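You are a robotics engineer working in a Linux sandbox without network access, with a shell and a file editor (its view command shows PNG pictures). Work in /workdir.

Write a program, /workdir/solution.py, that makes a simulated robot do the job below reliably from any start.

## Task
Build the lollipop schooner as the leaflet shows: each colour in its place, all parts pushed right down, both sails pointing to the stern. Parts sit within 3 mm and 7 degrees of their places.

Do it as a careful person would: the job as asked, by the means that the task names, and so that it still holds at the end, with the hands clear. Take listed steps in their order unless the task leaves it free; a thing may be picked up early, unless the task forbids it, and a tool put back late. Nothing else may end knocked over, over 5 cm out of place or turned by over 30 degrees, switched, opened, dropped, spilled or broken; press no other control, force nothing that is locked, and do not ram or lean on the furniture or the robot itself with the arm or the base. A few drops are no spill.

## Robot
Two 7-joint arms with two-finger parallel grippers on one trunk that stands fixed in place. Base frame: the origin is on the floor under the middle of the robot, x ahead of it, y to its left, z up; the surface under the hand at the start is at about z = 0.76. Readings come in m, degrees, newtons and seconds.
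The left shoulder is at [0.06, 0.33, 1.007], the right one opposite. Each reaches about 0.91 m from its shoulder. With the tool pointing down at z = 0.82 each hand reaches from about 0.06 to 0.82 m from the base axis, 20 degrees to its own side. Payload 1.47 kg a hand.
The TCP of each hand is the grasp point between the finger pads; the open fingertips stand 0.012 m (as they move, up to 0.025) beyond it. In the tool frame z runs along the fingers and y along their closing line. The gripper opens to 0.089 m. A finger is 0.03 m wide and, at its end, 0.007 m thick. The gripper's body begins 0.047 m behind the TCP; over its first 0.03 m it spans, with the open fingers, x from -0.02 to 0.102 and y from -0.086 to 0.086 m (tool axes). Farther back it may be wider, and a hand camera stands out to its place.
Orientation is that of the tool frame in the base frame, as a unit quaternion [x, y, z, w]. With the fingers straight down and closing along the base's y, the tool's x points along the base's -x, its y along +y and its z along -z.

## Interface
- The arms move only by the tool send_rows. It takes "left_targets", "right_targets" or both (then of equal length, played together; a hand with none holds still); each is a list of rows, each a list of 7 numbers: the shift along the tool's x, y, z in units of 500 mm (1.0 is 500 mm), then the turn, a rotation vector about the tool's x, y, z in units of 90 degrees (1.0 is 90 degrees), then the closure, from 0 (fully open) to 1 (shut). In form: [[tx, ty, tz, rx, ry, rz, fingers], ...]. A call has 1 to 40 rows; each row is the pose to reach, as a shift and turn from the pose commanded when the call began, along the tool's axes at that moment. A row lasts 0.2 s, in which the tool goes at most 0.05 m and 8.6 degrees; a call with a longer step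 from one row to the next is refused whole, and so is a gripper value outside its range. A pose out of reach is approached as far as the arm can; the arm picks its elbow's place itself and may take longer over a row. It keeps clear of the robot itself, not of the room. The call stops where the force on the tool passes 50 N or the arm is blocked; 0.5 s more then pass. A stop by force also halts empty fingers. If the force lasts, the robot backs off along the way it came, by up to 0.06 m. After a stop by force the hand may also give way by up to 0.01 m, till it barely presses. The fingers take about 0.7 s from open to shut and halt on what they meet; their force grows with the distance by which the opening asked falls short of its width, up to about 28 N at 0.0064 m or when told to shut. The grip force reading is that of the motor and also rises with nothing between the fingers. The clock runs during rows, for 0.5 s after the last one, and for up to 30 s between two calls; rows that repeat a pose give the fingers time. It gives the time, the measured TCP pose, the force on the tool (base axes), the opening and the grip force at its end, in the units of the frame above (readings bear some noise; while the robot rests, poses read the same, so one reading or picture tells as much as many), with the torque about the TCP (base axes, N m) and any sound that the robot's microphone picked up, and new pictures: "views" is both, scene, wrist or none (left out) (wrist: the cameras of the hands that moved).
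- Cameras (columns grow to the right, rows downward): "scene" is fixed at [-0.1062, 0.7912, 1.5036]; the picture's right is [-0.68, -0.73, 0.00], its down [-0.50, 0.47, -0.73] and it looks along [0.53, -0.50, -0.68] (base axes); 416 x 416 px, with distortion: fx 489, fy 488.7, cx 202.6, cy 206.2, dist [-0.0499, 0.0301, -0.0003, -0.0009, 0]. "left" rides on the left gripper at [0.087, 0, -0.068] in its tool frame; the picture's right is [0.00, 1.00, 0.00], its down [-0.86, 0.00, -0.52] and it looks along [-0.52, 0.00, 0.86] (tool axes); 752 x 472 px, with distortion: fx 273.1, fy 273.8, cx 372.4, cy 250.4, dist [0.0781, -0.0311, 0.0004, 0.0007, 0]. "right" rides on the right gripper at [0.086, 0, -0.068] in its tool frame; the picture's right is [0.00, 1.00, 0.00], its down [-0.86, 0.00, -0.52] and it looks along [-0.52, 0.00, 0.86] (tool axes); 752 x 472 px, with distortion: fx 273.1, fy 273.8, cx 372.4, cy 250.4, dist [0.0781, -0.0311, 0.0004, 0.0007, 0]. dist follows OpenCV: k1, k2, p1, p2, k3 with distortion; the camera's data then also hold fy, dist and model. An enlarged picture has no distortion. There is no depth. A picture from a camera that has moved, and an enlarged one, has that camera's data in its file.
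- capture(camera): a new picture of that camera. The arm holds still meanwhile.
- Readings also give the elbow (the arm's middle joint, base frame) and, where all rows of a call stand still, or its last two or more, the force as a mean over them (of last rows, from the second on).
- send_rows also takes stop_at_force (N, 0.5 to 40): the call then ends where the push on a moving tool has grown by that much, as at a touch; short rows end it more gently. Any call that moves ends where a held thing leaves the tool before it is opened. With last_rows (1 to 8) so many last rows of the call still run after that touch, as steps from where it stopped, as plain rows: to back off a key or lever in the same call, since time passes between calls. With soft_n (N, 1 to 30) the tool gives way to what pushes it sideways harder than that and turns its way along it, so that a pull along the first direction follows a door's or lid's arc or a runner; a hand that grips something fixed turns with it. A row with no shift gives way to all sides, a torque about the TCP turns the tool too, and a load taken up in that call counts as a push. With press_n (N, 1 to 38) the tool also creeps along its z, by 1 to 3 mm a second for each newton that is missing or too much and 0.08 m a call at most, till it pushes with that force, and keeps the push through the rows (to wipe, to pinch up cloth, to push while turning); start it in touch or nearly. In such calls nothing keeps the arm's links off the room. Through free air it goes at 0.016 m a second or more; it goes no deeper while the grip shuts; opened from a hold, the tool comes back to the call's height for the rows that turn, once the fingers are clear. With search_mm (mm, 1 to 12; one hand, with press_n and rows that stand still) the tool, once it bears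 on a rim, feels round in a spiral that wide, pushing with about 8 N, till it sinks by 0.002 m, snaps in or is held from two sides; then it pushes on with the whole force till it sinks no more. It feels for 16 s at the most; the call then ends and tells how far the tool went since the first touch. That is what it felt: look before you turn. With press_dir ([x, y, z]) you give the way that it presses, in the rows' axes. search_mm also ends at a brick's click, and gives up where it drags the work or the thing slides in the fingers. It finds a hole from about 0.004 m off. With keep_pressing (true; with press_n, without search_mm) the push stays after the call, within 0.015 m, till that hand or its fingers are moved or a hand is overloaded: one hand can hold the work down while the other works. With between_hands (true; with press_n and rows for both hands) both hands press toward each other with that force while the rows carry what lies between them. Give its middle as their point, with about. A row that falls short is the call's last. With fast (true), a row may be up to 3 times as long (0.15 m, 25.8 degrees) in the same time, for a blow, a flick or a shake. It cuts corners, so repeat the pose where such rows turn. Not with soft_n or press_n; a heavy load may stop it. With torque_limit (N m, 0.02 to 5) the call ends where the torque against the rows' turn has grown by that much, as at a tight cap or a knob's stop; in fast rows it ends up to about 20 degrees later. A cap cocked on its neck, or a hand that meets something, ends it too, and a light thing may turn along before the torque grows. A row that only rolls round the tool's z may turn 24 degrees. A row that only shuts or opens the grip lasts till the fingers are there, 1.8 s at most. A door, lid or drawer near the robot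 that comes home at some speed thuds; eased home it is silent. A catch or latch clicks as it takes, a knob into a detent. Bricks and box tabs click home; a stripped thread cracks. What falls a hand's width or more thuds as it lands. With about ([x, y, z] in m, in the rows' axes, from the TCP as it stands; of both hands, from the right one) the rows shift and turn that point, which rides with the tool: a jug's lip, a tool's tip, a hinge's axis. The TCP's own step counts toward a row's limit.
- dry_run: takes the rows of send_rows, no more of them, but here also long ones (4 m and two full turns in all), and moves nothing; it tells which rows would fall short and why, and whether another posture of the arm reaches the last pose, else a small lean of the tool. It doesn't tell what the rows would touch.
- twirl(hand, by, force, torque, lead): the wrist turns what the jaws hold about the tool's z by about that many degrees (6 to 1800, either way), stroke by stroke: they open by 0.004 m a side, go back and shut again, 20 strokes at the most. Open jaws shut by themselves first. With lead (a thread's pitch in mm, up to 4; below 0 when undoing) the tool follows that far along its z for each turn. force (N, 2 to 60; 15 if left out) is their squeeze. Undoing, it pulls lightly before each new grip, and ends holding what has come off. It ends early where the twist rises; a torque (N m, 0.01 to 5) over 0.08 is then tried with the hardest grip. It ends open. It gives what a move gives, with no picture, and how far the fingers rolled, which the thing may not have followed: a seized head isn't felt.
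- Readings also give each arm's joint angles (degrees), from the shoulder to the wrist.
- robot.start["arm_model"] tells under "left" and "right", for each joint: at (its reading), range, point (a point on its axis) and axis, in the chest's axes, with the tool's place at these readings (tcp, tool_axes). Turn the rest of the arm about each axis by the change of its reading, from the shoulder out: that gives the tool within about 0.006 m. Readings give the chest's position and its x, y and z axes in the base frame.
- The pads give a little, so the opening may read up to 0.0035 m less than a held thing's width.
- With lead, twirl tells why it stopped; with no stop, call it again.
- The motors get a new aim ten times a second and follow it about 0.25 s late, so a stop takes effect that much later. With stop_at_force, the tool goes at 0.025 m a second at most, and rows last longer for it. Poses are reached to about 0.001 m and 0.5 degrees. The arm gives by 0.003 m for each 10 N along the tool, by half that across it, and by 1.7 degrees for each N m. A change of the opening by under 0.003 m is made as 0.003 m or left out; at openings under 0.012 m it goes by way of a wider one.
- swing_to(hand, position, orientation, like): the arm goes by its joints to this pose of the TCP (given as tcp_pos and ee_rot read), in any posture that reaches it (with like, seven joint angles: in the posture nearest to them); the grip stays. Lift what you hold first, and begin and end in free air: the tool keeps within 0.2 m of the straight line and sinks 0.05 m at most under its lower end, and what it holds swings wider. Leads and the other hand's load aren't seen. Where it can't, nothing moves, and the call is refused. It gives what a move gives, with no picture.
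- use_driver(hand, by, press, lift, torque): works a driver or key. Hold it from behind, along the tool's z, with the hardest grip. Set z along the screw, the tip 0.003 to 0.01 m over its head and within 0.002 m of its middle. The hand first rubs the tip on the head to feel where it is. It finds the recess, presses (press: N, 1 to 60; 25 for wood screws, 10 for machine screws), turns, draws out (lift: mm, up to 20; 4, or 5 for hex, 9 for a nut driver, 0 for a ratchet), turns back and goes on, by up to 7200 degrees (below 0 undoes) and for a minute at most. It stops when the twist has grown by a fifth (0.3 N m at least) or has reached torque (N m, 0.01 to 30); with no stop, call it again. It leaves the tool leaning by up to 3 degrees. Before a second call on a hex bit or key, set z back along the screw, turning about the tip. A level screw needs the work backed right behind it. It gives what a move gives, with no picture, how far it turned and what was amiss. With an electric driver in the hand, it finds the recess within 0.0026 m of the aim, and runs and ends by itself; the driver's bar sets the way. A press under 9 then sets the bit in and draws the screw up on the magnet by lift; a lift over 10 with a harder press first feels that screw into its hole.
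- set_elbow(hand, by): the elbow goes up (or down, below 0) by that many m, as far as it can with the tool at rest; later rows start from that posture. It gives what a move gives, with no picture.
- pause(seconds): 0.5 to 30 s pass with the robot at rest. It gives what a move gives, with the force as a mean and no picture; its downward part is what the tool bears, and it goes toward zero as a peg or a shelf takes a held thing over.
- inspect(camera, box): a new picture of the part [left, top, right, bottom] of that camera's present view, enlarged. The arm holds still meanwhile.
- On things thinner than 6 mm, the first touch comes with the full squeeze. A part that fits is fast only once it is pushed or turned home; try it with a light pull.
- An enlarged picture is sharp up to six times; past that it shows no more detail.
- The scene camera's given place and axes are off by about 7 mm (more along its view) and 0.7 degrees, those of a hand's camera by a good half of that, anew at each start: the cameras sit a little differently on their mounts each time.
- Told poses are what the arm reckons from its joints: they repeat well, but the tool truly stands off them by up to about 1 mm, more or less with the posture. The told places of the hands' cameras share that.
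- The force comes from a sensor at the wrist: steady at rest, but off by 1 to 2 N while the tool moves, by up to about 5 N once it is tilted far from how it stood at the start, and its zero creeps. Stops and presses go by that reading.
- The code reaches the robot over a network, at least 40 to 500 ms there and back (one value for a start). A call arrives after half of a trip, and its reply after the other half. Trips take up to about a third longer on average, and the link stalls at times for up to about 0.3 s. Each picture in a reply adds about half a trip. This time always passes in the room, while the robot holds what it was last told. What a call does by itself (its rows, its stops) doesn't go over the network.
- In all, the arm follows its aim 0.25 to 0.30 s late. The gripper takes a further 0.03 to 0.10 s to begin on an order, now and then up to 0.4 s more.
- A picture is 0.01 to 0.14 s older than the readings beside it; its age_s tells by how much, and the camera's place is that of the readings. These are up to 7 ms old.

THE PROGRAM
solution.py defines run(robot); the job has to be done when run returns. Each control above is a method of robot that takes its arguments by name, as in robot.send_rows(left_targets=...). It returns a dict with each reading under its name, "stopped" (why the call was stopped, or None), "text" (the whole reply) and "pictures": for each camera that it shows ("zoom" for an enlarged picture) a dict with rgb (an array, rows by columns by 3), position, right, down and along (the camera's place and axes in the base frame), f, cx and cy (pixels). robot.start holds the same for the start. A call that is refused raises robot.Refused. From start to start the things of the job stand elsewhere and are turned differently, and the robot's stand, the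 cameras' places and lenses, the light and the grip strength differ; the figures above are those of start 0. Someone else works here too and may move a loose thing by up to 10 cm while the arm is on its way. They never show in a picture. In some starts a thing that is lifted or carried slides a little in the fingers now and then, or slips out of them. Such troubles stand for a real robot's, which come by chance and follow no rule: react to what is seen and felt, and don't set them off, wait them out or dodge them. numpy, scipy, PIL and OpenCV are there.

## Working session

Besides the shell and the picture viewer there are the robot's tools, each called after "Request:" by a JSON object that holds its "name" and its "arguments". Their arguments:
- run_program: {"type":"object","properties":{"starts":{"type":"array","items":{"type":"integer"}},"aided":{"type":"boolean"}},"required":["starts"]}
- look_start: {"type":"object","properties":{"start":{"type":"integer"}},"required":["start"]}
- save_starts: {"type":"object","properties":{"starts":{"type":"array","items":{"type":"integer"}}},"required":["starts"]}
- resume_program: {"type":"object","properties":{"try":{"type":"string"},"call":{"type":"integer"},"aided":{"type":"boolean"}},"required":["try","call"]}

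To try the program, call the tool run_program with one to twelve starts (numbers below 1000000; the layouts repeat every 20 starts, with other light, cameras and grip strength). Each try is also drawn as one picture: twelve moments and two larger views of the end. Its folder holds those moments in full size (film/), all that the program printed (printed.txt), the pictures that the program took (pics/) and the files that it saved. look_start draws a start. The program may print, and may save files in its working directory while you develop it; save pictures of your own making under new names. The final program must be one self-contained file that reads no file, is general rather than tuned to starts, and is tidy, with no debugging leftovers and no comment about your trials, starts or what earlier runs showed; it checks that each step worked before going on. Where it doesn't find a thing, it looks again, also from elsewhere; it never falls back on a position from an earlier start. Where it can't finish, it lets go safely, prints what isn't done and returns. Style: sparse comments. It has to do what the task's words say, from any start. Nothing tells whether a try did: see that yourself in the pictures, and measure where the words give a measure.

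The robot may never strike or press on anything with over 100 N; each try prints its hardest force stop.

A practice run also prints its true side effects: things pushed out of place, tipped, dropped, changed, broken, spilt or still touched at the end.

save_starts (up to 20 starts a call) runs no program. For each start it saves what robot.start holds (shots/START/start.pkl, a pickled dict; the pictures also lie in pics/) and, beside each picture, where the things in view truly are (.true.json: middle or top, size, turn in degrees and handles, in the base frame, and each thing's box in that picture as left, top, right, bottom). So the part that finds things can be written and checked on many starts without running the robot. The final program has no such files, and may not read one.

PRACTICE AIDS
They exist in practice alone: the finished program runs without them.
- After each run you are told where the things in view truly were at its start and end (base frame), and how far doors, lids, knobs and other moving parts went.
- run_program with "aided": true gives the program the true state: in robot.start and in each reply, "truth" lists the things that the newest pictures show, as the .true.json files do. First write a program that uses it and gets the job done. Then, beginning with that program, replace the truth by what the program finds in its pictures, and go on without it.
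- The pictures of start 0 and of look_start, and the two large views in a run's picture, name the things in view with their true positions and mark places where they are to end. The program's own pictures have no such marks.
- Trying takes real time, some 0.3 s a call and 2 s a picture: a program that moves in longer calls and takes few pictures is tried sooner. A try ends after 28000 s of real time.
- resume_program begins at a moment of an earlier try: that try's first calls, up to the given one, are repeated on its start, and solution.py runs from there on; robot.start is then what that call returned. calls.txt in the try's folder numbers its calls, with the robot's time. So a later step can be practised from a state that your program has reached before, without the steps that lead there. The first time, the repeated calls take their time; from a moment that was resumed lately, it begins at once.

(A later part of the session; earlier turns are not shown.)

```bash
cd /workdir; ls; wc -l src/*.py; cat build.sh; cat src/sub.py
```

```text
__pycache__
bb.sh
build.sh
chk.py
data
dd.sh
dp.sh
dr.sh
lg.sh
ov.py
pics
pp.sh
runs
shots
solution.py
src
start0
tr.sh
v
   115 src/a_math.py
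   100 src/b_kin.py
    21 src/blocked.py
   295 src/c_shapes.py
    12 src/cal.py
    11 src/close.py
    14 src/close0.py
   234 src/d_vision.py
    24 src/det.py
    35 src/dev0.py
    47 src/dev1.py
    27 src/dev2.py
    52 src/dev_collect.py
    50 src/drop.py
    55 src/dry.py
    56 src/e_room.py
   335 src/f_arm.py
    73 src/g_find.py
    37 src/gather.py
    33 src/gmm.py
   226 src/h_search.py
   366 src/i_plan.py
   677 src/j_job.py
    22 src/label.py
     7 src/lg.py
    29 src/meas.py
    23 src/mock.py
    22 src/plan0.py
    64 src/shapefit.py
    11 src/sheet.py
    17 src/st.py
     4 src/sub.py
    57 src/tools.py
    16 src/why.py
   124 src/zdev.py
  3291 total
#!/bin/bash
# build.sh [extra files]: solution.py from src/[a-y]_*.py
cd /workdir; cat src/[a-y]_*.py "$@" > solution.py; python3 -m py_compile solution.py
def sub(f,a,b,n=1):
    s=open('/workdir/src/'+f).read(); assert s.count(a)>=1,(f,a); open('/workdir/src/'+f,'w').write(s.replace(a,b) if n==0 else s.replace(a,b,n))
def between(f,a,b,new):
    s=open('/workdir/src/'+f).read(); i=s.index(a); j=s.index(b,i+1) if b else len(s); open('/workdir/src/'+f,'w').write(s[:i]+new+s[j:])
```

```bash
cd /workdir; cat src/j_job.py
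```

```text
# ---------------------------------------------------------------- the job

# Where a part goes in the hull's frame, over what stretch it is guided, and how far it may drop at the end (mm).
Place = collections.namedtuple('Place', 'name kind at travel slack mast', defaults=(0, None))
MAIN_MAST, FOREMAST = Place('main mast', 'mast', (0, 0, 0), 23), Place('foremast', 'mast', (102, 0, 0), 23)
STEPS = [
    [Place('rudder', 'rudder', (-110, 0, 0), 19, 4), Place('cabin', 'cabin', (-57.5, 0, 0), 9, 2)],
    [Place('lifebuoy', 'lifebuoy', (-57.5, 0, 32), 9, 3)],
    [MAIN_MAST, FOREMAST],
    [Place('aft port lollipop', 'red lollipop', (22, 33, 41), 24),
     Place('fore port lollipop', 'teal lollipop', (70, 33, 41), 24),
     Place('aft starboard lollipop', 'teal lollipop', (22, -33, 41), 24),
     Place('fore starboard lollipop', 'red lollipop', (70, -33, 41), 24)],
    [Place('mainsail', 'white sail', (0, 0, 45.5), 120, 0, MAIN_MAST),
     Place('foresail', 'red sail', (102, 0, 45.5), 120, 0, FOREMAST)],
    [Place('main pennant', 'blue pennant', (0, 0, 150), 15, 0, MAIN_MAST),
     Place('fore pennant', 'yellow pennant', (102, 0, 150), 15, 0, FOREMAST)]]
PLACES = [place for step in STEPS for place in step]
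NARROW, LIFT, MARGINS = 0.014, 0.055, (2 * MM, 1.1 * MM)
LEVEL = spread([3, 3, 0.7], [0.1, 0.1, 1.5])


def hover_height(place):
    return (max(place.travel, 28 if place.kind == 'rudder' else 0) + 18) * MM


def whereabouts(thing, margin=0.012):
    return round_about(apply(thing.T, thing.shape.corners[::7]), margin)


def plain(thing):
    """Whether the last fit found the thing's edges; those of the white sail vanish before white paper."""
    return thing.support > (0.38 if thing.kind == 'white sail' else 0.5) and thing.lines > 15


class Astray(Trouble):
    pass


class Scene:
    """Keeps track of where the things are."""

    def __init__(self, robot):
        self.room = Room()
        self.arms = left, right = [Arm(robot, side, self.room) for side in ('left', 'right')]
        left.other, right.other = right, left
        self.hull, self.boards, self.mounted, self.missing = None, [], {}, []
        self.tries, self.doubted = collections.Counter(), []

    def loose(self):
        taken = [self.hull, *self.boards, *self.mounted.values(), *(arm.load for arm in self.arms)]
        return [t for t in self.room.things if t not in taken]

    def lose(self, part):
        self.room.things.remove(part)
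        self.mounted = {place: t for place, t in self.mounted.items() if t is not part}
        self.missing.append(part)
        for arm in self.arms:
            if arm.load is part:
                arm.hold(None)

    def refit(self, priors, views, ranges, **options):
        """Fits the things; one that is not found stays as it was, and what is mounted moves with the hull."""
        before = {thing: thing.T for thing in [self.hull, *priors]}
        for fixture, height in zip([self.hull] + self.boards, (DECK, BOARD, BOARD)):
            if fixture in priors:
                fixture.T = pose([*fixture.T[:2, 3], self.room.table + height * MM]) @ turn(Z, heading(fixture.T[:, 0]))
        fit(priors, views, self.room.things, ranges, **options)
        for thing in priors:
            if not plain(thing):
                thing.T = before[thing]
        for thing in self.mounted.values():
            if thing not in priors:
                thing.T = self.hull.T @ inv(before[self.hull]) @ thing.T

    def overview(self, aside=0):
        for arm, y in zip(self.arms, (0.42, -0.08)):
            T = frame([0.39 + aside / 2, y + aside, self.room.table + 0.4], -Z, Y)
            q = arm.posture(T, self.room.things, near=arm.q)[0]
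            if q is not None:
                arm.travel(q)
        return [arm.picture() for arm in self.arms]

    def outline_of(self, kind, views, height, taken):
        T, score = match_outline(views, kind, self.room.table + height * MM, self.room.front, taken)
        if score < 0.35:
            raise Trouble(f'the {kind} is not to be seen')
        return T

    def views_of(self, centre, radius, bearing=0):
        """Pictures of a place from all sides."""
        points = centre + radius * np.array(box((-0.7, 0, 0.7), (-0.7, 0, 0.7), (0,)))
        arms = sorted((arm for arm in self.arms if not arm.load), key=lambda arm: norm(arm.chain.shoulder - centre))
        distances, views = np.array([1, 1.17, 1.4]) * (0.13 + radius), []
        hiders = [t for t in self.room.things if t.kind in SHAPES]
        for arm in arms:
            if not arm.other.load:
                arm.make_room([frame(centre + [0, dy, 0.2], -Z, Y) for dy in (-0.12, 0.12)])
            arm.open(NARROW)
            for way in (level(bearing + a, rise) for a, rise in ((72, 52), (0, 66), (288, 52), (180, 55))):
                if arm.look_at(points, distances, lambda w: (angle(w, way) / 20) ** 2, hiders):
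                    views.append(arm.picture(round_about(centre, radius) if radius < 0.1 else None))
            if len(views) > 2:
                break
        return views

    def survey(self, aside):
        room = self.room
        room.things = []
        for arm in self.arms:
            arm.open(NARROW)
            arm.line(shifted(arm.T, Z * (room.table + 0.38 - arm.T[2, 3])), step=0.045)
        views = self.overview(aside)
        room.front, self.boards = front_edge(views, room.table), []
        for _ in range(2):
            T = self.outline_of('lollipop board', views, BOARD, self.boards)
            self.boards.append(Thing('lollipop board', T @ turn(Z, 180 * (T[0, 0] < 0))))
        right, left = sorted(self.boards, key=lambda t: t.T[1, 3])
        self.boards = [Thing('lollipop board', right.T), Thing('rigging board', left.T)]
        room.front = max(room.front, min(apply(t.T, t.shape.corners)[:, 0].min() for t in self.boards) - 0.04)
        self.hull = Thing('hull', self.outline_of('hull', views, DECK, self.boards))
        room.things = fixtures = [self.hull] + self.boards
        fit({t: spread([8, 8, 0.2], [0.05, 0.05, 2]) for t in fixtures}, views, [], (16, 10, 6, 4))
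        for arm in self.arms:
            balance_colours(arm, views, fixtures)
        map_clutter(room, views)
        room.things = fixtures + [Thing('unknown', t.T, Shape([Piece(box((-130, 130), (-145, 145), (0, top)), ANY)], 30))
                                  for t, top in zip(self.boards, (100, 195))]
        close = [self.views_of(t.T[:3, 3] + 0.03 * Z, 0.165) for t in self.boards]
        views += close[0] + close[1]
        deck = apply(self.hull.T, MM * np.array(box((-124, 25, 174), (-50, 50), (1,))))
        for arm, bearing in zip(self.arms, (120, 240)):
            if arm.look_at(deck, (0.27, 0.33, 0.4), lambda w: (angle(w, level(bearing, 55)) / 25) ** 2, fixtures):
                views.append(arm.picture(deck))
        room.things = list(fixtures)
        for ranges in ((14, 9, 5, 3, 2, 1.5), (3, 2, 1.5)):
            for view in views:
                view.T = view.tool @ view.arm.mount
            fit({t: spread([30, 30, 0.2], [0.05, 0.05, 3]) for t in fixtures}, views, [], ranges,
                {arm: spread(5, 0.4) for arm in self.arms})
        for arm in self.arms:
            balance_colours(arm, views, fixtures)
        map_clutter(room, views)
        self.missing = [Thing(p.kind, self.boards[p.kind.split()[-1] in ('mast', 'sail', 'pennant')].T) for p in PLACES]
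        for board, pictures in zip(self.boards, close):
            self.search(pictures, board.T[:3, 3], 0.25, [t for t in self.missing if t.T is board.T])
        map_clutter(room, views)

    def search(self, views, centre, radius, wanted):
        found = Search(self.room, views, centre, radius, self.room.things).find([t.kind for t in wanted], wanted)
        for thing in found:
            alike = [t for t in self.missing if t.kind == thing.kind]
            self.missing.remove(min(alike, key=lambda t: norm(t.middle - thing.middle)))
            self.room.things.append(thing)
        if found:
            fit({t: spread(2, 6) for t in found}, views, self.room.things, (3, 2, 1.5))
        for pennant in (t for t in found if 'pennant' in t.kind):
            if turn_over(pennant, views + self.end_views(pennant), self.room.things):
                fit({pennant: spread(2, 6)}, views, self.room.things, (3, 2, 1.5))

    def end_views(self, pennant):
        """Pictures of the ends of a pennant that lies on its side."""
        views, hiders = [], [t for t in self.room.things if t is not pennant]
        for z, outward in PENNANT_ENDS if abs(pennant.T[2, 2]) < 0.6 else []:
            points, axis = apply(pennant.T, MM * np.array(rod(5.5, z, z, sides=6))), outward * pennant.T[:3, 2]
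            for arm in sorted(self.arms, key=lambda arm: norm(arm.chain.shoulder - pennant.middle)):
                if not arm.load and arm.look_at(points, (0.16, 0.22, 0.3), lambda way: 16 * (1 - way @ axis) ** 2, hiders):
                    views.append(arm.picture(whereabouts(pennant, 0.03)))
                    break
        return views

    def look_over(self, centre, radius, bearing=0):
        """Brings the knowledge of a place up to date and looks there for what is missing."""
        views = self.views_of(centre, radius, bearing)
        if len(views) < 2:
            return
        for fixture in [self.hull] + self.boards:
            if fixture.distance(centre[None], 0.3)[0] < radius:
                self.refit({fixture: LEVEL}, views, (8, 4, 2), steady=True)
                if fixture.support < 0.4 and fixture.lines > 100:
                    return self.find_again(fixture)
        for thing in self.loose():
            if norm((thing.middle - centre)[:2]) < radius + 0.03:
                fit({thing: spread(1.5, 4)}, views, self.room.things, (3, 2, 1.5), steady=True)
                if thing.support < 0.55 and thing.lines > 40:
                    self.lose(thing)
        self.search(views, centre, radius + 0.03, list(self.missing))

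    def find_again(self, fixture):
        """Finds the hull or a board after it has been moved."""
        views, before = self.overview(RNG.uniform(-0.05, 0.05)), fixture.T
        others = [t for t in [self.hull] + self.boards if t is not fixture]
        T = self.outline_of(fixture.kind, views, (before[2, 3] - self.room.table) / MM, others)
        fixture.T = min(T, T @ turn(Z, 180 * (fixture is not self.hull)), key=lambda T: gap(T, before)[1])
        fit({fixture: spread([8, 8, 0.2], [0.05, 0.05, 2])}, views, others, (16, 10, 6, 4, 2))
        riders = self.mounted.values() if fixture is self.hull else [
            t for t in self.loose() if fixture.shape.distance(apply(inv(before), t.middle[None]) * [1, 1, 0], 1)[0] == 0]
        for thing in riders:
            thing.T = fixture.T @ inv(before) @ thing.T

    def locate(self, part):
        """Looks for a missing part where it was last known to be, and then all along the table."""
        last = np.r_[max(part.middle[0], self.room.front + 0.06), part.middle[1], self.room.table + 0.025]
        sweep = [np.array([self.room.front + 0.17, y, last[2]]) for y in np.arange(-0.45, 0.8, 0.24)]
        places = [(last, 0.125, 0), (last, 0.17, 40)] + [(p, 0.18, 20) for p in sorted(sweep, key=lambda p: norm(p - last))]
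        for place in places:
            if part in self.missing:
                self.look_over(*place)
        if part in self.missing:
            raise Trouble(f'the {part.kind} is nowhere to be seen')

    def goal(self, place):
        """Where the part belongs, going by the mast as it stands if it sits on one."""
        if place.mast in self.mounted:
            mast = self.mounted[place.mast].T
            return frame(apply(mast, place.at[2] * MM * Z), mast[:3, 2], self.hull.T[:3, 1])
        return self.hull.T @ pose(np.array(place.at) * MM)

    def error(self, place, part):
        """How far the part is above and beside its place, and by how many degrees it is turned and leans."""
        goal = self.goal(place)
        like, foot = nearest_like(part.kind, goal, part.T), -41 * MM * Z * ('lollipop' in part.kind)
        offset, D = (apply(part.T, foot) - apply(goal, foot)) @ goal[:3, :3], inv(like) @ part.T
        return offset[2], norm(offset[:2]), abs(np.degrees(rotvec(D[:3, :3])[2])), angle(D[:3, 2], Z)

    def sits(self, place, part, leeway=1.0):
        return np.less(self.error(place, part), leeway * np.array([2.6 * MM, 3 * MM, 3.5, 7])).all()

    def guided(self, place, part):
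        """Whether the part is on its pin or in its hole, however far."""
        high, aside, _, lean = self.error(place, part)
        return high < (place.travel - 2) * MM and aside < 6 * MM and lean < 12

    def covered(self, place):
        return any(p.at[:2] == place.at[:2] and p.at[2] > place.at[2] for p in self.mounted)

    def base_priors(self, place):
        mast = self.mounted.get(place.mast)
        if mast:
            return {mast: spread([1.2, 1.2, 0.7], 2, lever=mast.T[:3, 3] - 0.012 * Z - mast.middle)}
        return {self.hull: LEVEL}

    def watch(self, arm, points, subjects, later=(), unlike=None):
        """Pictures of the points from two sides: by the other arm and, if they show there, by the arm as it stands."""
        def penalty(way):
            slant = 8 * (way[2] - 0.52) ** 2
            return slant + (4 * (way @ first) ** 2 if unlike is None else 2 * (way @ first) ** 2 + 5 * (way @ unlike) ** 4)

        hiders, window = [t for t in self.room.things if t not in subjects], round_about(points, 0.022)
        eye = arm.camera().eye
        first = unit(eye - points.mean(0))
        blind = not arm.camera().sees(points, hiders).any() or any(t.distance(eye[None], 1)[0] < 0.04 for t in hiders)
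        views = [] if blind else [arm.picture(window)]
        arm.other.open(NARROW)
        for _ in range(1 + blind):
            if arm.other.look_at(points, (0.17, 0.22, 0.3), penalty, hiders, arm.bodies([arm.T, *later])):
                views.append(arm.other.picture(window))
                first, unlike = 0 * Z, unit(views[-1].eye - points.mean(0))
        return views or [arm.picture(window)]


class Builder(Scene):
    def grip_prior(self, arm, slip=1):
        return spread([2.5 * slip, 0.7, 2.5 * slip], [2.5, 5 * slip, 2.5], arm.T, apply(arm.T, 0.014 * Z) - arm.load.middle)

    def see_load(self, arm, views, priors=None):
        """Finds the held part in the views, also if it has slid in the fingers."""
        part = arm.load
        self.refit({part: self.grip_prior(arm), **(priors or {})}, views, (7, 4, 2.5, 1.5))
        if part.support < 0.6:
            held, pivot = arm.T @ arm.grip, apply(arm.T, 0.014 * Z)
            slides = RNG.normal(size=(3000, 6)) * [0.009, 0.001, 0.009, 0.06, 0.45, 0.06] * RNG.random((3000, 1)) ** 0.5
            poses = np.array([about(pivot, pose(R=arm.T[:3, :3]) @ twist(s) @ pose(R=arm.T[:3, :3].T)) @ held for s in slides])
            others = [t for t in self.room.things if t is not part]
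< truncated lines 277-384 >
...3):
            goal, priors = nearest_like(part.kind, self.goal(place), part.T), self.base_priors(place)
            T, mouth = goal @ inv(arm.grip), apply(self.goal(place), mouth_of(place))
            later = [T, backed(T, STANDOFF)]
            arm.make_room(later)
            views = self.watch(arm, np.vstack([mouth, apply(part.T, key_points(part.kind))]), [part, *priors], later, unlike)
            unlike = None
            if self.see_load(arm, views, priors):
                arm.hold(part)
            if not all(map(plain, [part, *priors])):
                unlike, blind = unit(views[-1].eye - mouth), blind + 1
                if blind > 1 and plain(part):
                    raise Astray(f'the place of the {place.name} is not to be seen')
                if blind > 2 or not arm.grasps(arm.pinch):
                    raise Trouble(f'the {part.kind} is not to be seen in the hand')
                continue
            T, up = nearest_like(part.kind, self.goal(place), part.T) @ inv(arm.grip), self.goal(place)[:3, 2]
            relief = Relief(self.room, site.things, T[:3, 3], 0.08)
            short = max(0, 1.2 * MM - relief.height_over(apply(T, fingertips(arm.pinch))).min())
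            room = clearance(arm.hand().shape, shifted(T, up * short)[None], site.things)[0]
            if short > (place.slack + 3) * MM or room < 0.3 * MM or gap(arm.T, T)[1] > 20:
                self.room.mishaps.append(T)
                arm.line(shifted(arm.T, 0.015 * Z))
                return False
            near = shifted(T, up * (place.travel + 5) * MM)
            if shifts < 3 and np.greater(gap(arm.T, near), (4 * MM, 2.5)).any():
                level_with = shifted(near, up * max(0, (arm.T - near)[:3, 3] @ up))
                arm.line(level_with, near, step=0.006, stop_at_force=4)
                unlike = unit(views[-1].eye - mouth) if arm.pinch == BALL and not shifts else None
                shifts += 1
                continue
            unlike, tip = unit(views[-1].eye - mouth), apply(arm.grip, mouth_of(place) - place.travel * MM * Z)
            aside = next_aim([apply(miss, tip) - apply(T, tip) for miss in misses], unlike)
            for _ in range(2 if arm.pinch == BALL else 1):
                if self.lower(arm, place, shifted(T, aside + up * short), short, [shifted(near, aside)]):
                    return True
                late = place.travel * MM - (arm.T - T)[:3, 3] @ up
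                arm.line(shifted(arm.T, up * ((near - arm.T)[:3, 3] @ up)), step=0.004)
                shifts, misses = 1, misses + [shifted(T, aside)]
                # A touch that comes late shows that the part is nearer to the camera than it seemed.
                hint = -np.clip(late / unlike[2], -3 * MM, 3 * MM) * unlike * [1, 1, 0]
                if norm(hint - aside) < MM or abs(late) > 5 * MM:
                    break
                aside = hint
        self.room.mishaps.append(misses[0])
        raise Trouble(f'the {place.name} does not go on')

    def lower(self, arm, place, T, short=0, via=()):
        """Pushes the part down its guide till the tool is at T, `short` of home; says whether it got there."""
        def left():
            return (arm.T - T)[:3, 3] @ up

        def at_mouth():
            return left() + short > (place.travel - 4) * MM

        def push_home(force):
            if left() > 1 * MM:
                arm.line(shifted(arm.T, -up * (left() + 2 * MM)), step=0.003, stop_at_force=force, soft_n=2.5)

        firm, up = arm.pinch != BALL, self.goal(place)[:3, 2]
        arm.line(*via, shifted(T, -2 * MM * up), step=0.004, stop_at_force=4 if firm else 3)
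        if firm and left() + short < (place.travel + 3) * MM:
            push_home(9)
            if at_mouth():
                arm.rows([arm.T] * 3, press_n=8, search_mm=4, press_dir=(-up @ arm.T[:3, :3]).tolist())
                push_home(9)
        elif left() + short < (place.travel - 3) * MM:
            push_home(5)
        return left() < 2.5 * MM and arm.grasps(arm.pinch)

    def let_go(self, arm, gape=GAPE):
        arm.hold(None)
        arm.open(max(arm.pinch, arm.width) + gape)
        arm.line(backed(arm.T, STANDOFF), step=0.01)

    def verify(self, arm, place):
        """Measures how the part sits; unless it is home, it counts as loose again."""
        part, unlike = self.mounted[place], None
        for _ in range(2):
            part.T = nearest_like(part.kind, self.goal(place), part.T)
            priors = self.base_priors(place)
            views = self.watch(arm, apply(part.T, key_points(part.kind, True)), [part, *priors], unlike=unlike)
            self.refit({part: spread([1.5, 1.5, 4], [3, 3, 8]), **priors}, views, (6, 3.5, 2, 1.5))
            if plain(part) and self.sits(place, part):
                return
            unlike = unit(views[-1].eye - part.middle)
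        del self.mounted[place]
        if not plain(part):
            self.lose(part)
        raise Trouble(f'the {place.name} does not sit right')

    def mount(self, part, place, source, choice):
        arm = self.pick(part, source, choice)
        for _ in range(5):
            site = self.place_site(place, part, [arm], pinch_of(arm), 1 * MM)
            q = site.handy(arm)
            if q is None:
                arm = self.pass_on(arm, place)
                continue
            arm.travel(q)
            try:
                done = self.insert(arm, place, site)
            except Astray:
                self.find_again(self.hull)
                continue
            if done:
                self.mounted[place] = part
                self.let_go(arm, site.widest(arm))
                return self.verify(arm, place)
        raise Trouble(f'no way to hold the {part.kind} for its place')

    def adjust(self, part, place):
        """Turns and pushes home a part that is on its guide already; says whether there was a way to take it."""
        site = Site(self.arms, part, part.T, pinches_of(part.kind), 0, None, 1.5 * MM)
        way_home = nearest_like(part.kind, self.goal(place), part.T) @ inv(part.T)
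        for choice in choose(site.pinches, [site], 100):
            T = way_home @ choice.poses[0]
            if clearance(hand_shape(choice.width + site.gape), T[None], site.things)[0] > MM and reachable(choice, [site]):
                arm = self.grip(part, site, choice)
                self.lower(arm, place, nearest_like(part.kind, self.goal(place), part.T) @ inv(arm.grip))
                self.mounted[place] = part
                self.let_go(arm, site.gape)
                self.verify(arm, place)
                return True
        return False

    def set_down(self, arm):
        """Lays the load on a free spot, as flat as the grip allows and handy for its place, or else on whatever is below."""
        arm.dismiss_other()
        part, depth = arm.load, arm.T[2, 3] - self.room.table
        place = next(p for p in PLACES if p.kind == part.kind and p not in self.mounted)
        rests, fingers = np.array(Model(part.kind).rests), arm.grip[2, :3]
        spots = (T for lean in (0, 0.4, 1, 3) for T in resting_places(self.room, part, unit(rests + lean * fingers))[:25])
        options = ((T, Site([arm], part, T, pinch_of(arm), LIFT, 0.012).handy(arm)) for T in spots)
        for k, (T, q) in enumerate(o for o in options if o[1] is not None):
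            part.T = T
            handy = k > 5 or self.plan(part, place, MARGINS[0])
            arm.carry()
            if handy and arm.reach(q):
                depth = LIFT + 4 * MM
                break
        arm.line(shifted(arm.T, -depth * Z), step=0.005, stop_at_force=3)
        self.let_go(arm)
        self.lose(part)

    def push(self, part):
        """Pushes or rolls the part into the open with the shut fingers; says whether there was a way."""
        for arm, q, T, stroke, rolls in ways_to_push(self.arms, part):
            arm.dismiss_other()
            arm.open(0)
            arm.travel(q)
            arm.make_room([T, shifted(T, stroke)])
            T = shifted(T, (self.look_again(arm, part) @ T - T)[:3, 3] * [1, 1, 0])
            touched = arm.line(shifted(T, 0.045 * Z), shifted(T, 4 * MM * Z), step=0.004, stop_at_force=2.5)
            touched = touched or arm.line(shifted(T, -5 * MM * rolls * Z), step=0.0015, stop_at_force=2.5)
            if rolls and touched:
                arm.line(arm.T, arm.T, shifted(arm.T, stroke), step=0.003, press_n=4, press_dir=(-arm.T[2, :3]).tolist())
            elif not rolls:
                start = shifted(arm.T, 1.5 * MM * Z * bool(touched))
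                arm.line(start, shifted(start, stroke), step=0.003, stop_at_force=4)
                arm.line(shifted(arm.T, -2 * MM * unit(stroke)))
            arm.line(shifted(arm.T, 0.05 * Z), step=0.01)
            self.lose(part)
            return True
        return False

    def free(self, part):
        """Moves a part that cannot be taken as it lies, or a neighbour that hems it in."""
        neighbours = [t for t in self.loose() if t is not part and clearance(part.shape, part.T[None], [t], 0.03)[0] < 0.025]
        for thing in sorted([part] + neighbours, key=lambda t: self.tries[t.kind]):
            self.tries[thing.kind] += 1
            for margin in MARGINS:
                site = self.pick_site(thing, margin)
                for choice in choose(site.pinches, [site])[:30]:
                    if reachable(choice, [site]):
                        return self.set_down(self.pick(thing, site, choice))
            if self.push(thing):
                return None
        raise Trouble(f'the {part.kind} cannot be taken')

    def do_next(self, places):
        for part in [t for t in self.missing if t.kind in [p.kind for p in places]]:
            self.locate(part)
        pairs = [(part, place) for place in places for part in self.loose() if part.kind == place.kind]
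        for part, place in pairs:
            if self.guided(place, part):
                self.tries[place] += 1
                if not self.sits(place, part) and self.tries[place] < 3 and self.adjust(part, place):
                    return None
                if self.sits(place, part, 1.5) or self.covered(place):
                    self.mounted[place] = part
                    return None
        for margin in MARGINS:
            for place in places:
                plans = [(plan, part) for part, p in pairs if p is place and (plan := self.plan(part, place, margin))]
                if plans:
                    (_, source, choice), part = min(plans, key=lambda o: o[0][0])
                    self.tries[place] = 0
                    return self.mount(part, place, source, choice)
        return self.free(pairs[RNG.integers(len(pairs))][0])

    def check_all(self):
        """Looks the boat over; what does not sit right counts as loose again."""
        views = self.views_of(apply(self.hull.T, [0, 0, 0.06]), 0.14)
        self.refit({self.hull: LEVEL}, views, (8, 4, 2))
        if not plain(self.hull):
            self.find_again(self.hull)
            raise Trouble('the boat is not where it was')
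        doubtful = []
        for place, part in self.mounted.items():
            fit({part: spread(2, [3, 3, 8])}, views, self.room.things, (4, 2.5, 1.5), steady=True)
            hidden = self.covered(place) and not place.mast
            if not (hidden or self.tries[place] > 2 or (plain(part) and self.sits(place, part))):
                doubtful.append(place)
        for place in doubtful:
            self.verify(self.look_closer(self.mounted[place]), place)

    def look_closer(self, part):
        points, hiders = apply(part.T, key_points(part.kind, True)), [t for t in self.room.things if t is not part]
        for arm in sorted(self.arms, key=lambda arm: norm(arm.chain.shoulder - part.middle)):
            if arm.look_at(points, (0.17, 0.22, 0.3), lambda way: 5 * (way[2] - 0.55) ** 2, hiders):
                break
        return arm

    def recover(self):
        """Frees the hands after something went wrong."""
        for arm in self.arms:
            arm.line(shifted(arm.T, 0.02 * Z), step=0.005, stop_at_force=8)
            if arm.load and not arm.grasps(arm.pinch):
                self.lose(arm.load)
        for arm in self.arms:
            if arm.load:
                self.set_down(arm)

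    def work(self):
        """Does the next thing that is due; says whether all is done."""
        if any(arm.load for arm in self.arms):
            self.recover()
        for step in STEPS:
            if places := [place for place in step if place not in self.mounted]:
                self.do_next(places)
                return False
        self.check_all()
        return True

    def attempt(self, action, *arguments):
        try:
            return action(*arguments)
        except Exception as trouble:
            print(f'Trouble: {trouble}.')
            self.tries['trouble'] += 1
            return False

    def build(self):
        if any(self.attempt(self.survey, aside) is None for aside in (0, 0.07, -0.07)):
            for _ in range(70):
                if self.tries['trouble'] > 30 or self.attempt(self.work):
                    break
        if any(arm.load for arm in self.arms):
            self.attempt(self.recover)
        for arm in self.arms:
            self.attempt(arm.park)
        undone = [place.name for place in PLACES if place not in self.mounted or not self.sits(place, self.mounted[place], 1.5)]
        print('Not done: ' + ', '.join(undone) + '.' if undone else 'The schooner is built.')


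def key_points(kind, mounted=False):
    """Points of a part that a picture has to show."""
    points = {'rudder': [(0, 0, 0), (0, 0, 14), (-30, 0, -30), (10, 0, 8)],
              'cabin': box((-24, 24), (-18, 18), (4,)) + [(0, 0, 33)],
              'lifebuoy': box((-14, 14), (-14, 14), (2,)),
              'mast': [(0, 0, z) for z in ((3, 45, 100, 160) if mounted else (-20, 0, 25, 50))],
              'lollipop': [(0, 0, z) for z in ((-38, -22, 0, 10) if mounted else (-64, -52, 0))],
              'sail': [(0, 0, 0), (0, 0, 25), (0, 0, 50), (-55, 0, 10)],
              'pennant': [(0, 0, -8), (0, 0, 2), (0, 0, 19), (-36, 0, 11)]}
    return np.array(points[kind.split()[-1]]) * MM


def mouth_of(place):
    """Where, in the seated part's frame, it first meets its guide."""
    return np.array([0, 0, {'lollipop': -39, 'mast': 2, 'rudder': 2}.get(place.kind.split()[-1], place.travel + 2)]) * MM


def next_aim(misses, sight):
    """A small offset that keeps off the spots that missed; pictures tell least along their line of sight."""
    offsets = np.array([r * MM * level(a) for r in np.arange(0, 3.1, 0.25) for a in range(0, 360, 15)])
    costs = (offsets ** 2).sum(1) / MM ** 2 - 0.6 * (offsets @ level(heading(sight)) / MM) ** 2
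    for miss in misses:
        costs += 8 * np.exp(-(norm((offsets - miss)[:, :2], axis=1) / (1.1 * MM)) ** 3)
    return offsets[costs.argmin()]


def run(robot):
    Builder(robot).build()
```

```bash
cd /workdir; sed -n 272,390p src/j_job.py
```

```text
        if part.support < 0.6:
            held, pivot = arm.T @ arm.grip, apply(arm.T, 0.014 * Z)
            slides = RNG.normal(size=(3000, 6)) * [0.009, 0.001, 0.009, 0.06, 0.45, 0.06] * RNG.random((3000, 1)) ** 0.5
            poses = np.array([about(pivot, pose(R=arm.T[:3, :3]) @ twist(s) @ pose(R=arm.T[:3, :3].T)) @ held for s in slides])
            others = [t for t in self.room.things if t is not part]
            slid = Search(self.room, views, pivot, part.shape.radius + 0.04, others, aloft=True).best(part.kind, poses)
            if slid.support > part.support + 0.05:
                part.T = slid.T
                self.refit({part: self.grip_prior(arm), **(priors or {})}, views, (3, 2, 1.5))
        return plain(part)

    def place_site(self, place, part, arms, pinches, margin=2 * MM):
        return Site(arms, part, self.goal(place), pinches, hover_height(place), place.slack * MM, margin)

    def pick_site(self, part, margin):
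        guides = [p for p in PLACES if p.kind == part.kind and self.guided(p, part)]
        return Site(self.arms, part, part.T, pinches_of(part.kind), max([LIFT, *map(hover_height, guides)]), None, margin)

    def plan(self, part, place, margin):
        """A cost, a site and a choice for taking the part so that the same hand can mount it, or else pass it on."""
        pinches = pinches_of(part.kind)
        source, target = self.pick_site(part, margin), self.place_site(place, part, self.arms, pinches, max(margin, 1.5 * MM))
        direct = next((c for c in choose(pinches, [source, target])[:40] if reachable(c, [source, target])), None)
        options = [(direct.cost, source, direct)] if direct else []
        if not direct or direct.cost > 5.5:
            for giver in varied(choose(pinches, [source], 300))[:16]:
                if len(options) < 5 and reachable(giver, [source]):
                    for taker, _ in handovers(target, giver.arm, part, inv(part.T) @ giver.poses[0], giver.width):
                        options.append((giver.cost + taker.cost + 3, source, giver))
                        break
        return min(options, key=lambda o: o[0], default=None)

    def close_on(self, arm, part, T, width):
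        """Goes in along the fingers and grips."""
        before = arm.width
        stopped = arm.line(backed(T, STANDOFF - 0.01), T, step=0.005, stop_at_force=4)
        if stopped and gap(arm.T, T)[0] < 3 * MM:
            arm.line(backed(arm.T, 1.5 * MM))
        if not stopped or gap(arm.T, T)[0] < 5 * MM:
            if arm.shut(width):
                part.T = shifted(part.T, arm.T[:3, 1] * ((arm.T - T)[:3, 3] @ arm.T[:3, 1]))
                arm.hold(part)
                arm.pinch = width
                return True
            arm.open(max(before, arm.width + 4 * MM))
        arm.line(backed(T, STANDOFF), step=0.01)
        return False

    def look_again(self, arm, part):
        """Checks from close by that the part still lies as it did; gives the small correction."""
        before, middle, views = part.T, part.middle, [arm.picture(whereabouts(part, 0.02))]
        fit({part: spread([1.2, 1.2, 0.6], 2.5)}, views, self.room.things, (4, 2.5, 1.5))
        confirmed = part.support > 0.25 and any(norm(middle - spot) < 4 * MM for spot in self.doubted)
        if part.lines > 15 and (not (plain(part) or confirmed) or norm(part.middle - middle) > 4 * MM):
            self.doubted.append(middle)
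            self.lose(part)
            raise Trouble(f'the {part.kind} is not where it was')
        if turn_over(part, views, self.room.things):
            raise Trouble(f'the {part.kind} is the other way up')
        return part.T @ inv(before)

    def grip(self, part, site, choice):
        arm, T = choice.arm, choice.poses[0]
        arm.dismiss_other()
        arm.open(choice.width + site.gape)
        arm.travel(site.approach(arm, T, arm.q)[0])
        arm.make_room([T, shifted(T, site.lift * Z)])
        seen = self.look_again(arm, part) @ T
        seen[2, 3] = np.clip(seen[2, 3], T[2, 3] - 0.5 * MM, T[2, 3] + 0.3 * MM)
        if not self.close_on(arm, part, seen, choice.width):
            self.room.mishaps.append(T)
            self.lose(part)
            raise Trouble(f'no hold on the {part.kind}')
        return arm

    def pick(self, part, site, choice):
        arm = self.grip(part, site, choice)
        if arm.line(shifted(arm.T, site.lift * Z), step=0.005, stop_at_force=12) or not arm.grasps(choice.width):
            self.room.mishaps.append(choice.poses[0])
            self.let_go(arm)
            self.lose(part)
            raise Trouble(f'the {part.kind} did not come along')
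        return arm

    def pass_on(self, giver, place):
        """Hands the part to the other arm, in a pinch that serves to mount it."""
        part, taker = giver.load, giver.other
        for margin in np.repeat(MARGINS, (2, 3)):
            target = self.place_site(place, part, [taker], pinches_of(part.kind), margin)
            choice, postures = next(handovers(target, giver, part, inv(giver.grip), giver.pinch), (None, None))
            if not choice:
                continue
            taker.open(choice.width + GAPE)
            giver.travel(postures[0])
            if not taker.reach(postures[1]):
                continue
            before = part.T
            if not self.see_load(giver, [arm.picture(whereabouts(part)) for arm in (taker, giver)]):
                raise Trouble(f'the {part.kind} is not to be seen in the hand')
            T = nearest_like(part.kind, part.T, before) @ choice.poses[1]
            giver.hold(part)
            if np.greater(gap(backed(T, STANDOFF), taker.T), (0.035, 20)).any():
                continue
            room = handover_room(T[None], choice.width, giver.T, giver.pinch)[0]
            if room > 1.5 * MM and self.close_on(taker, part, T, choice.width):
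                self.let_go(giver)
                return taker
        raise Trouble(f'the {part.kind} cannot be passed to the other hand')

    def insert(self, arm, place, site):
        """Lines the part up with its place by sight and lowers it by feel. Gives False if it has to be held otherwise."""
        part, unlike, blind, shifts, misses = arm.load, None, 0, 0, []
        while len(misses) < (10 if arm.pinch == BALL else 3):
            goal, priors = nearest_like(part.kind, self.goal(place), part.T), self.base_priors(place)
            T, mouth = goal @ inv(arm.grip), apply(self.goal(place), mouth_of(place))
            later = [T, backed(T, STANDOFF)]
            arm.make_room(later)
            views = self.watch(arm, np.vstack([mouth, apply(part.T, key_points(part.kind))]), [part, *priors], later, unlike)
            unlike = None
```

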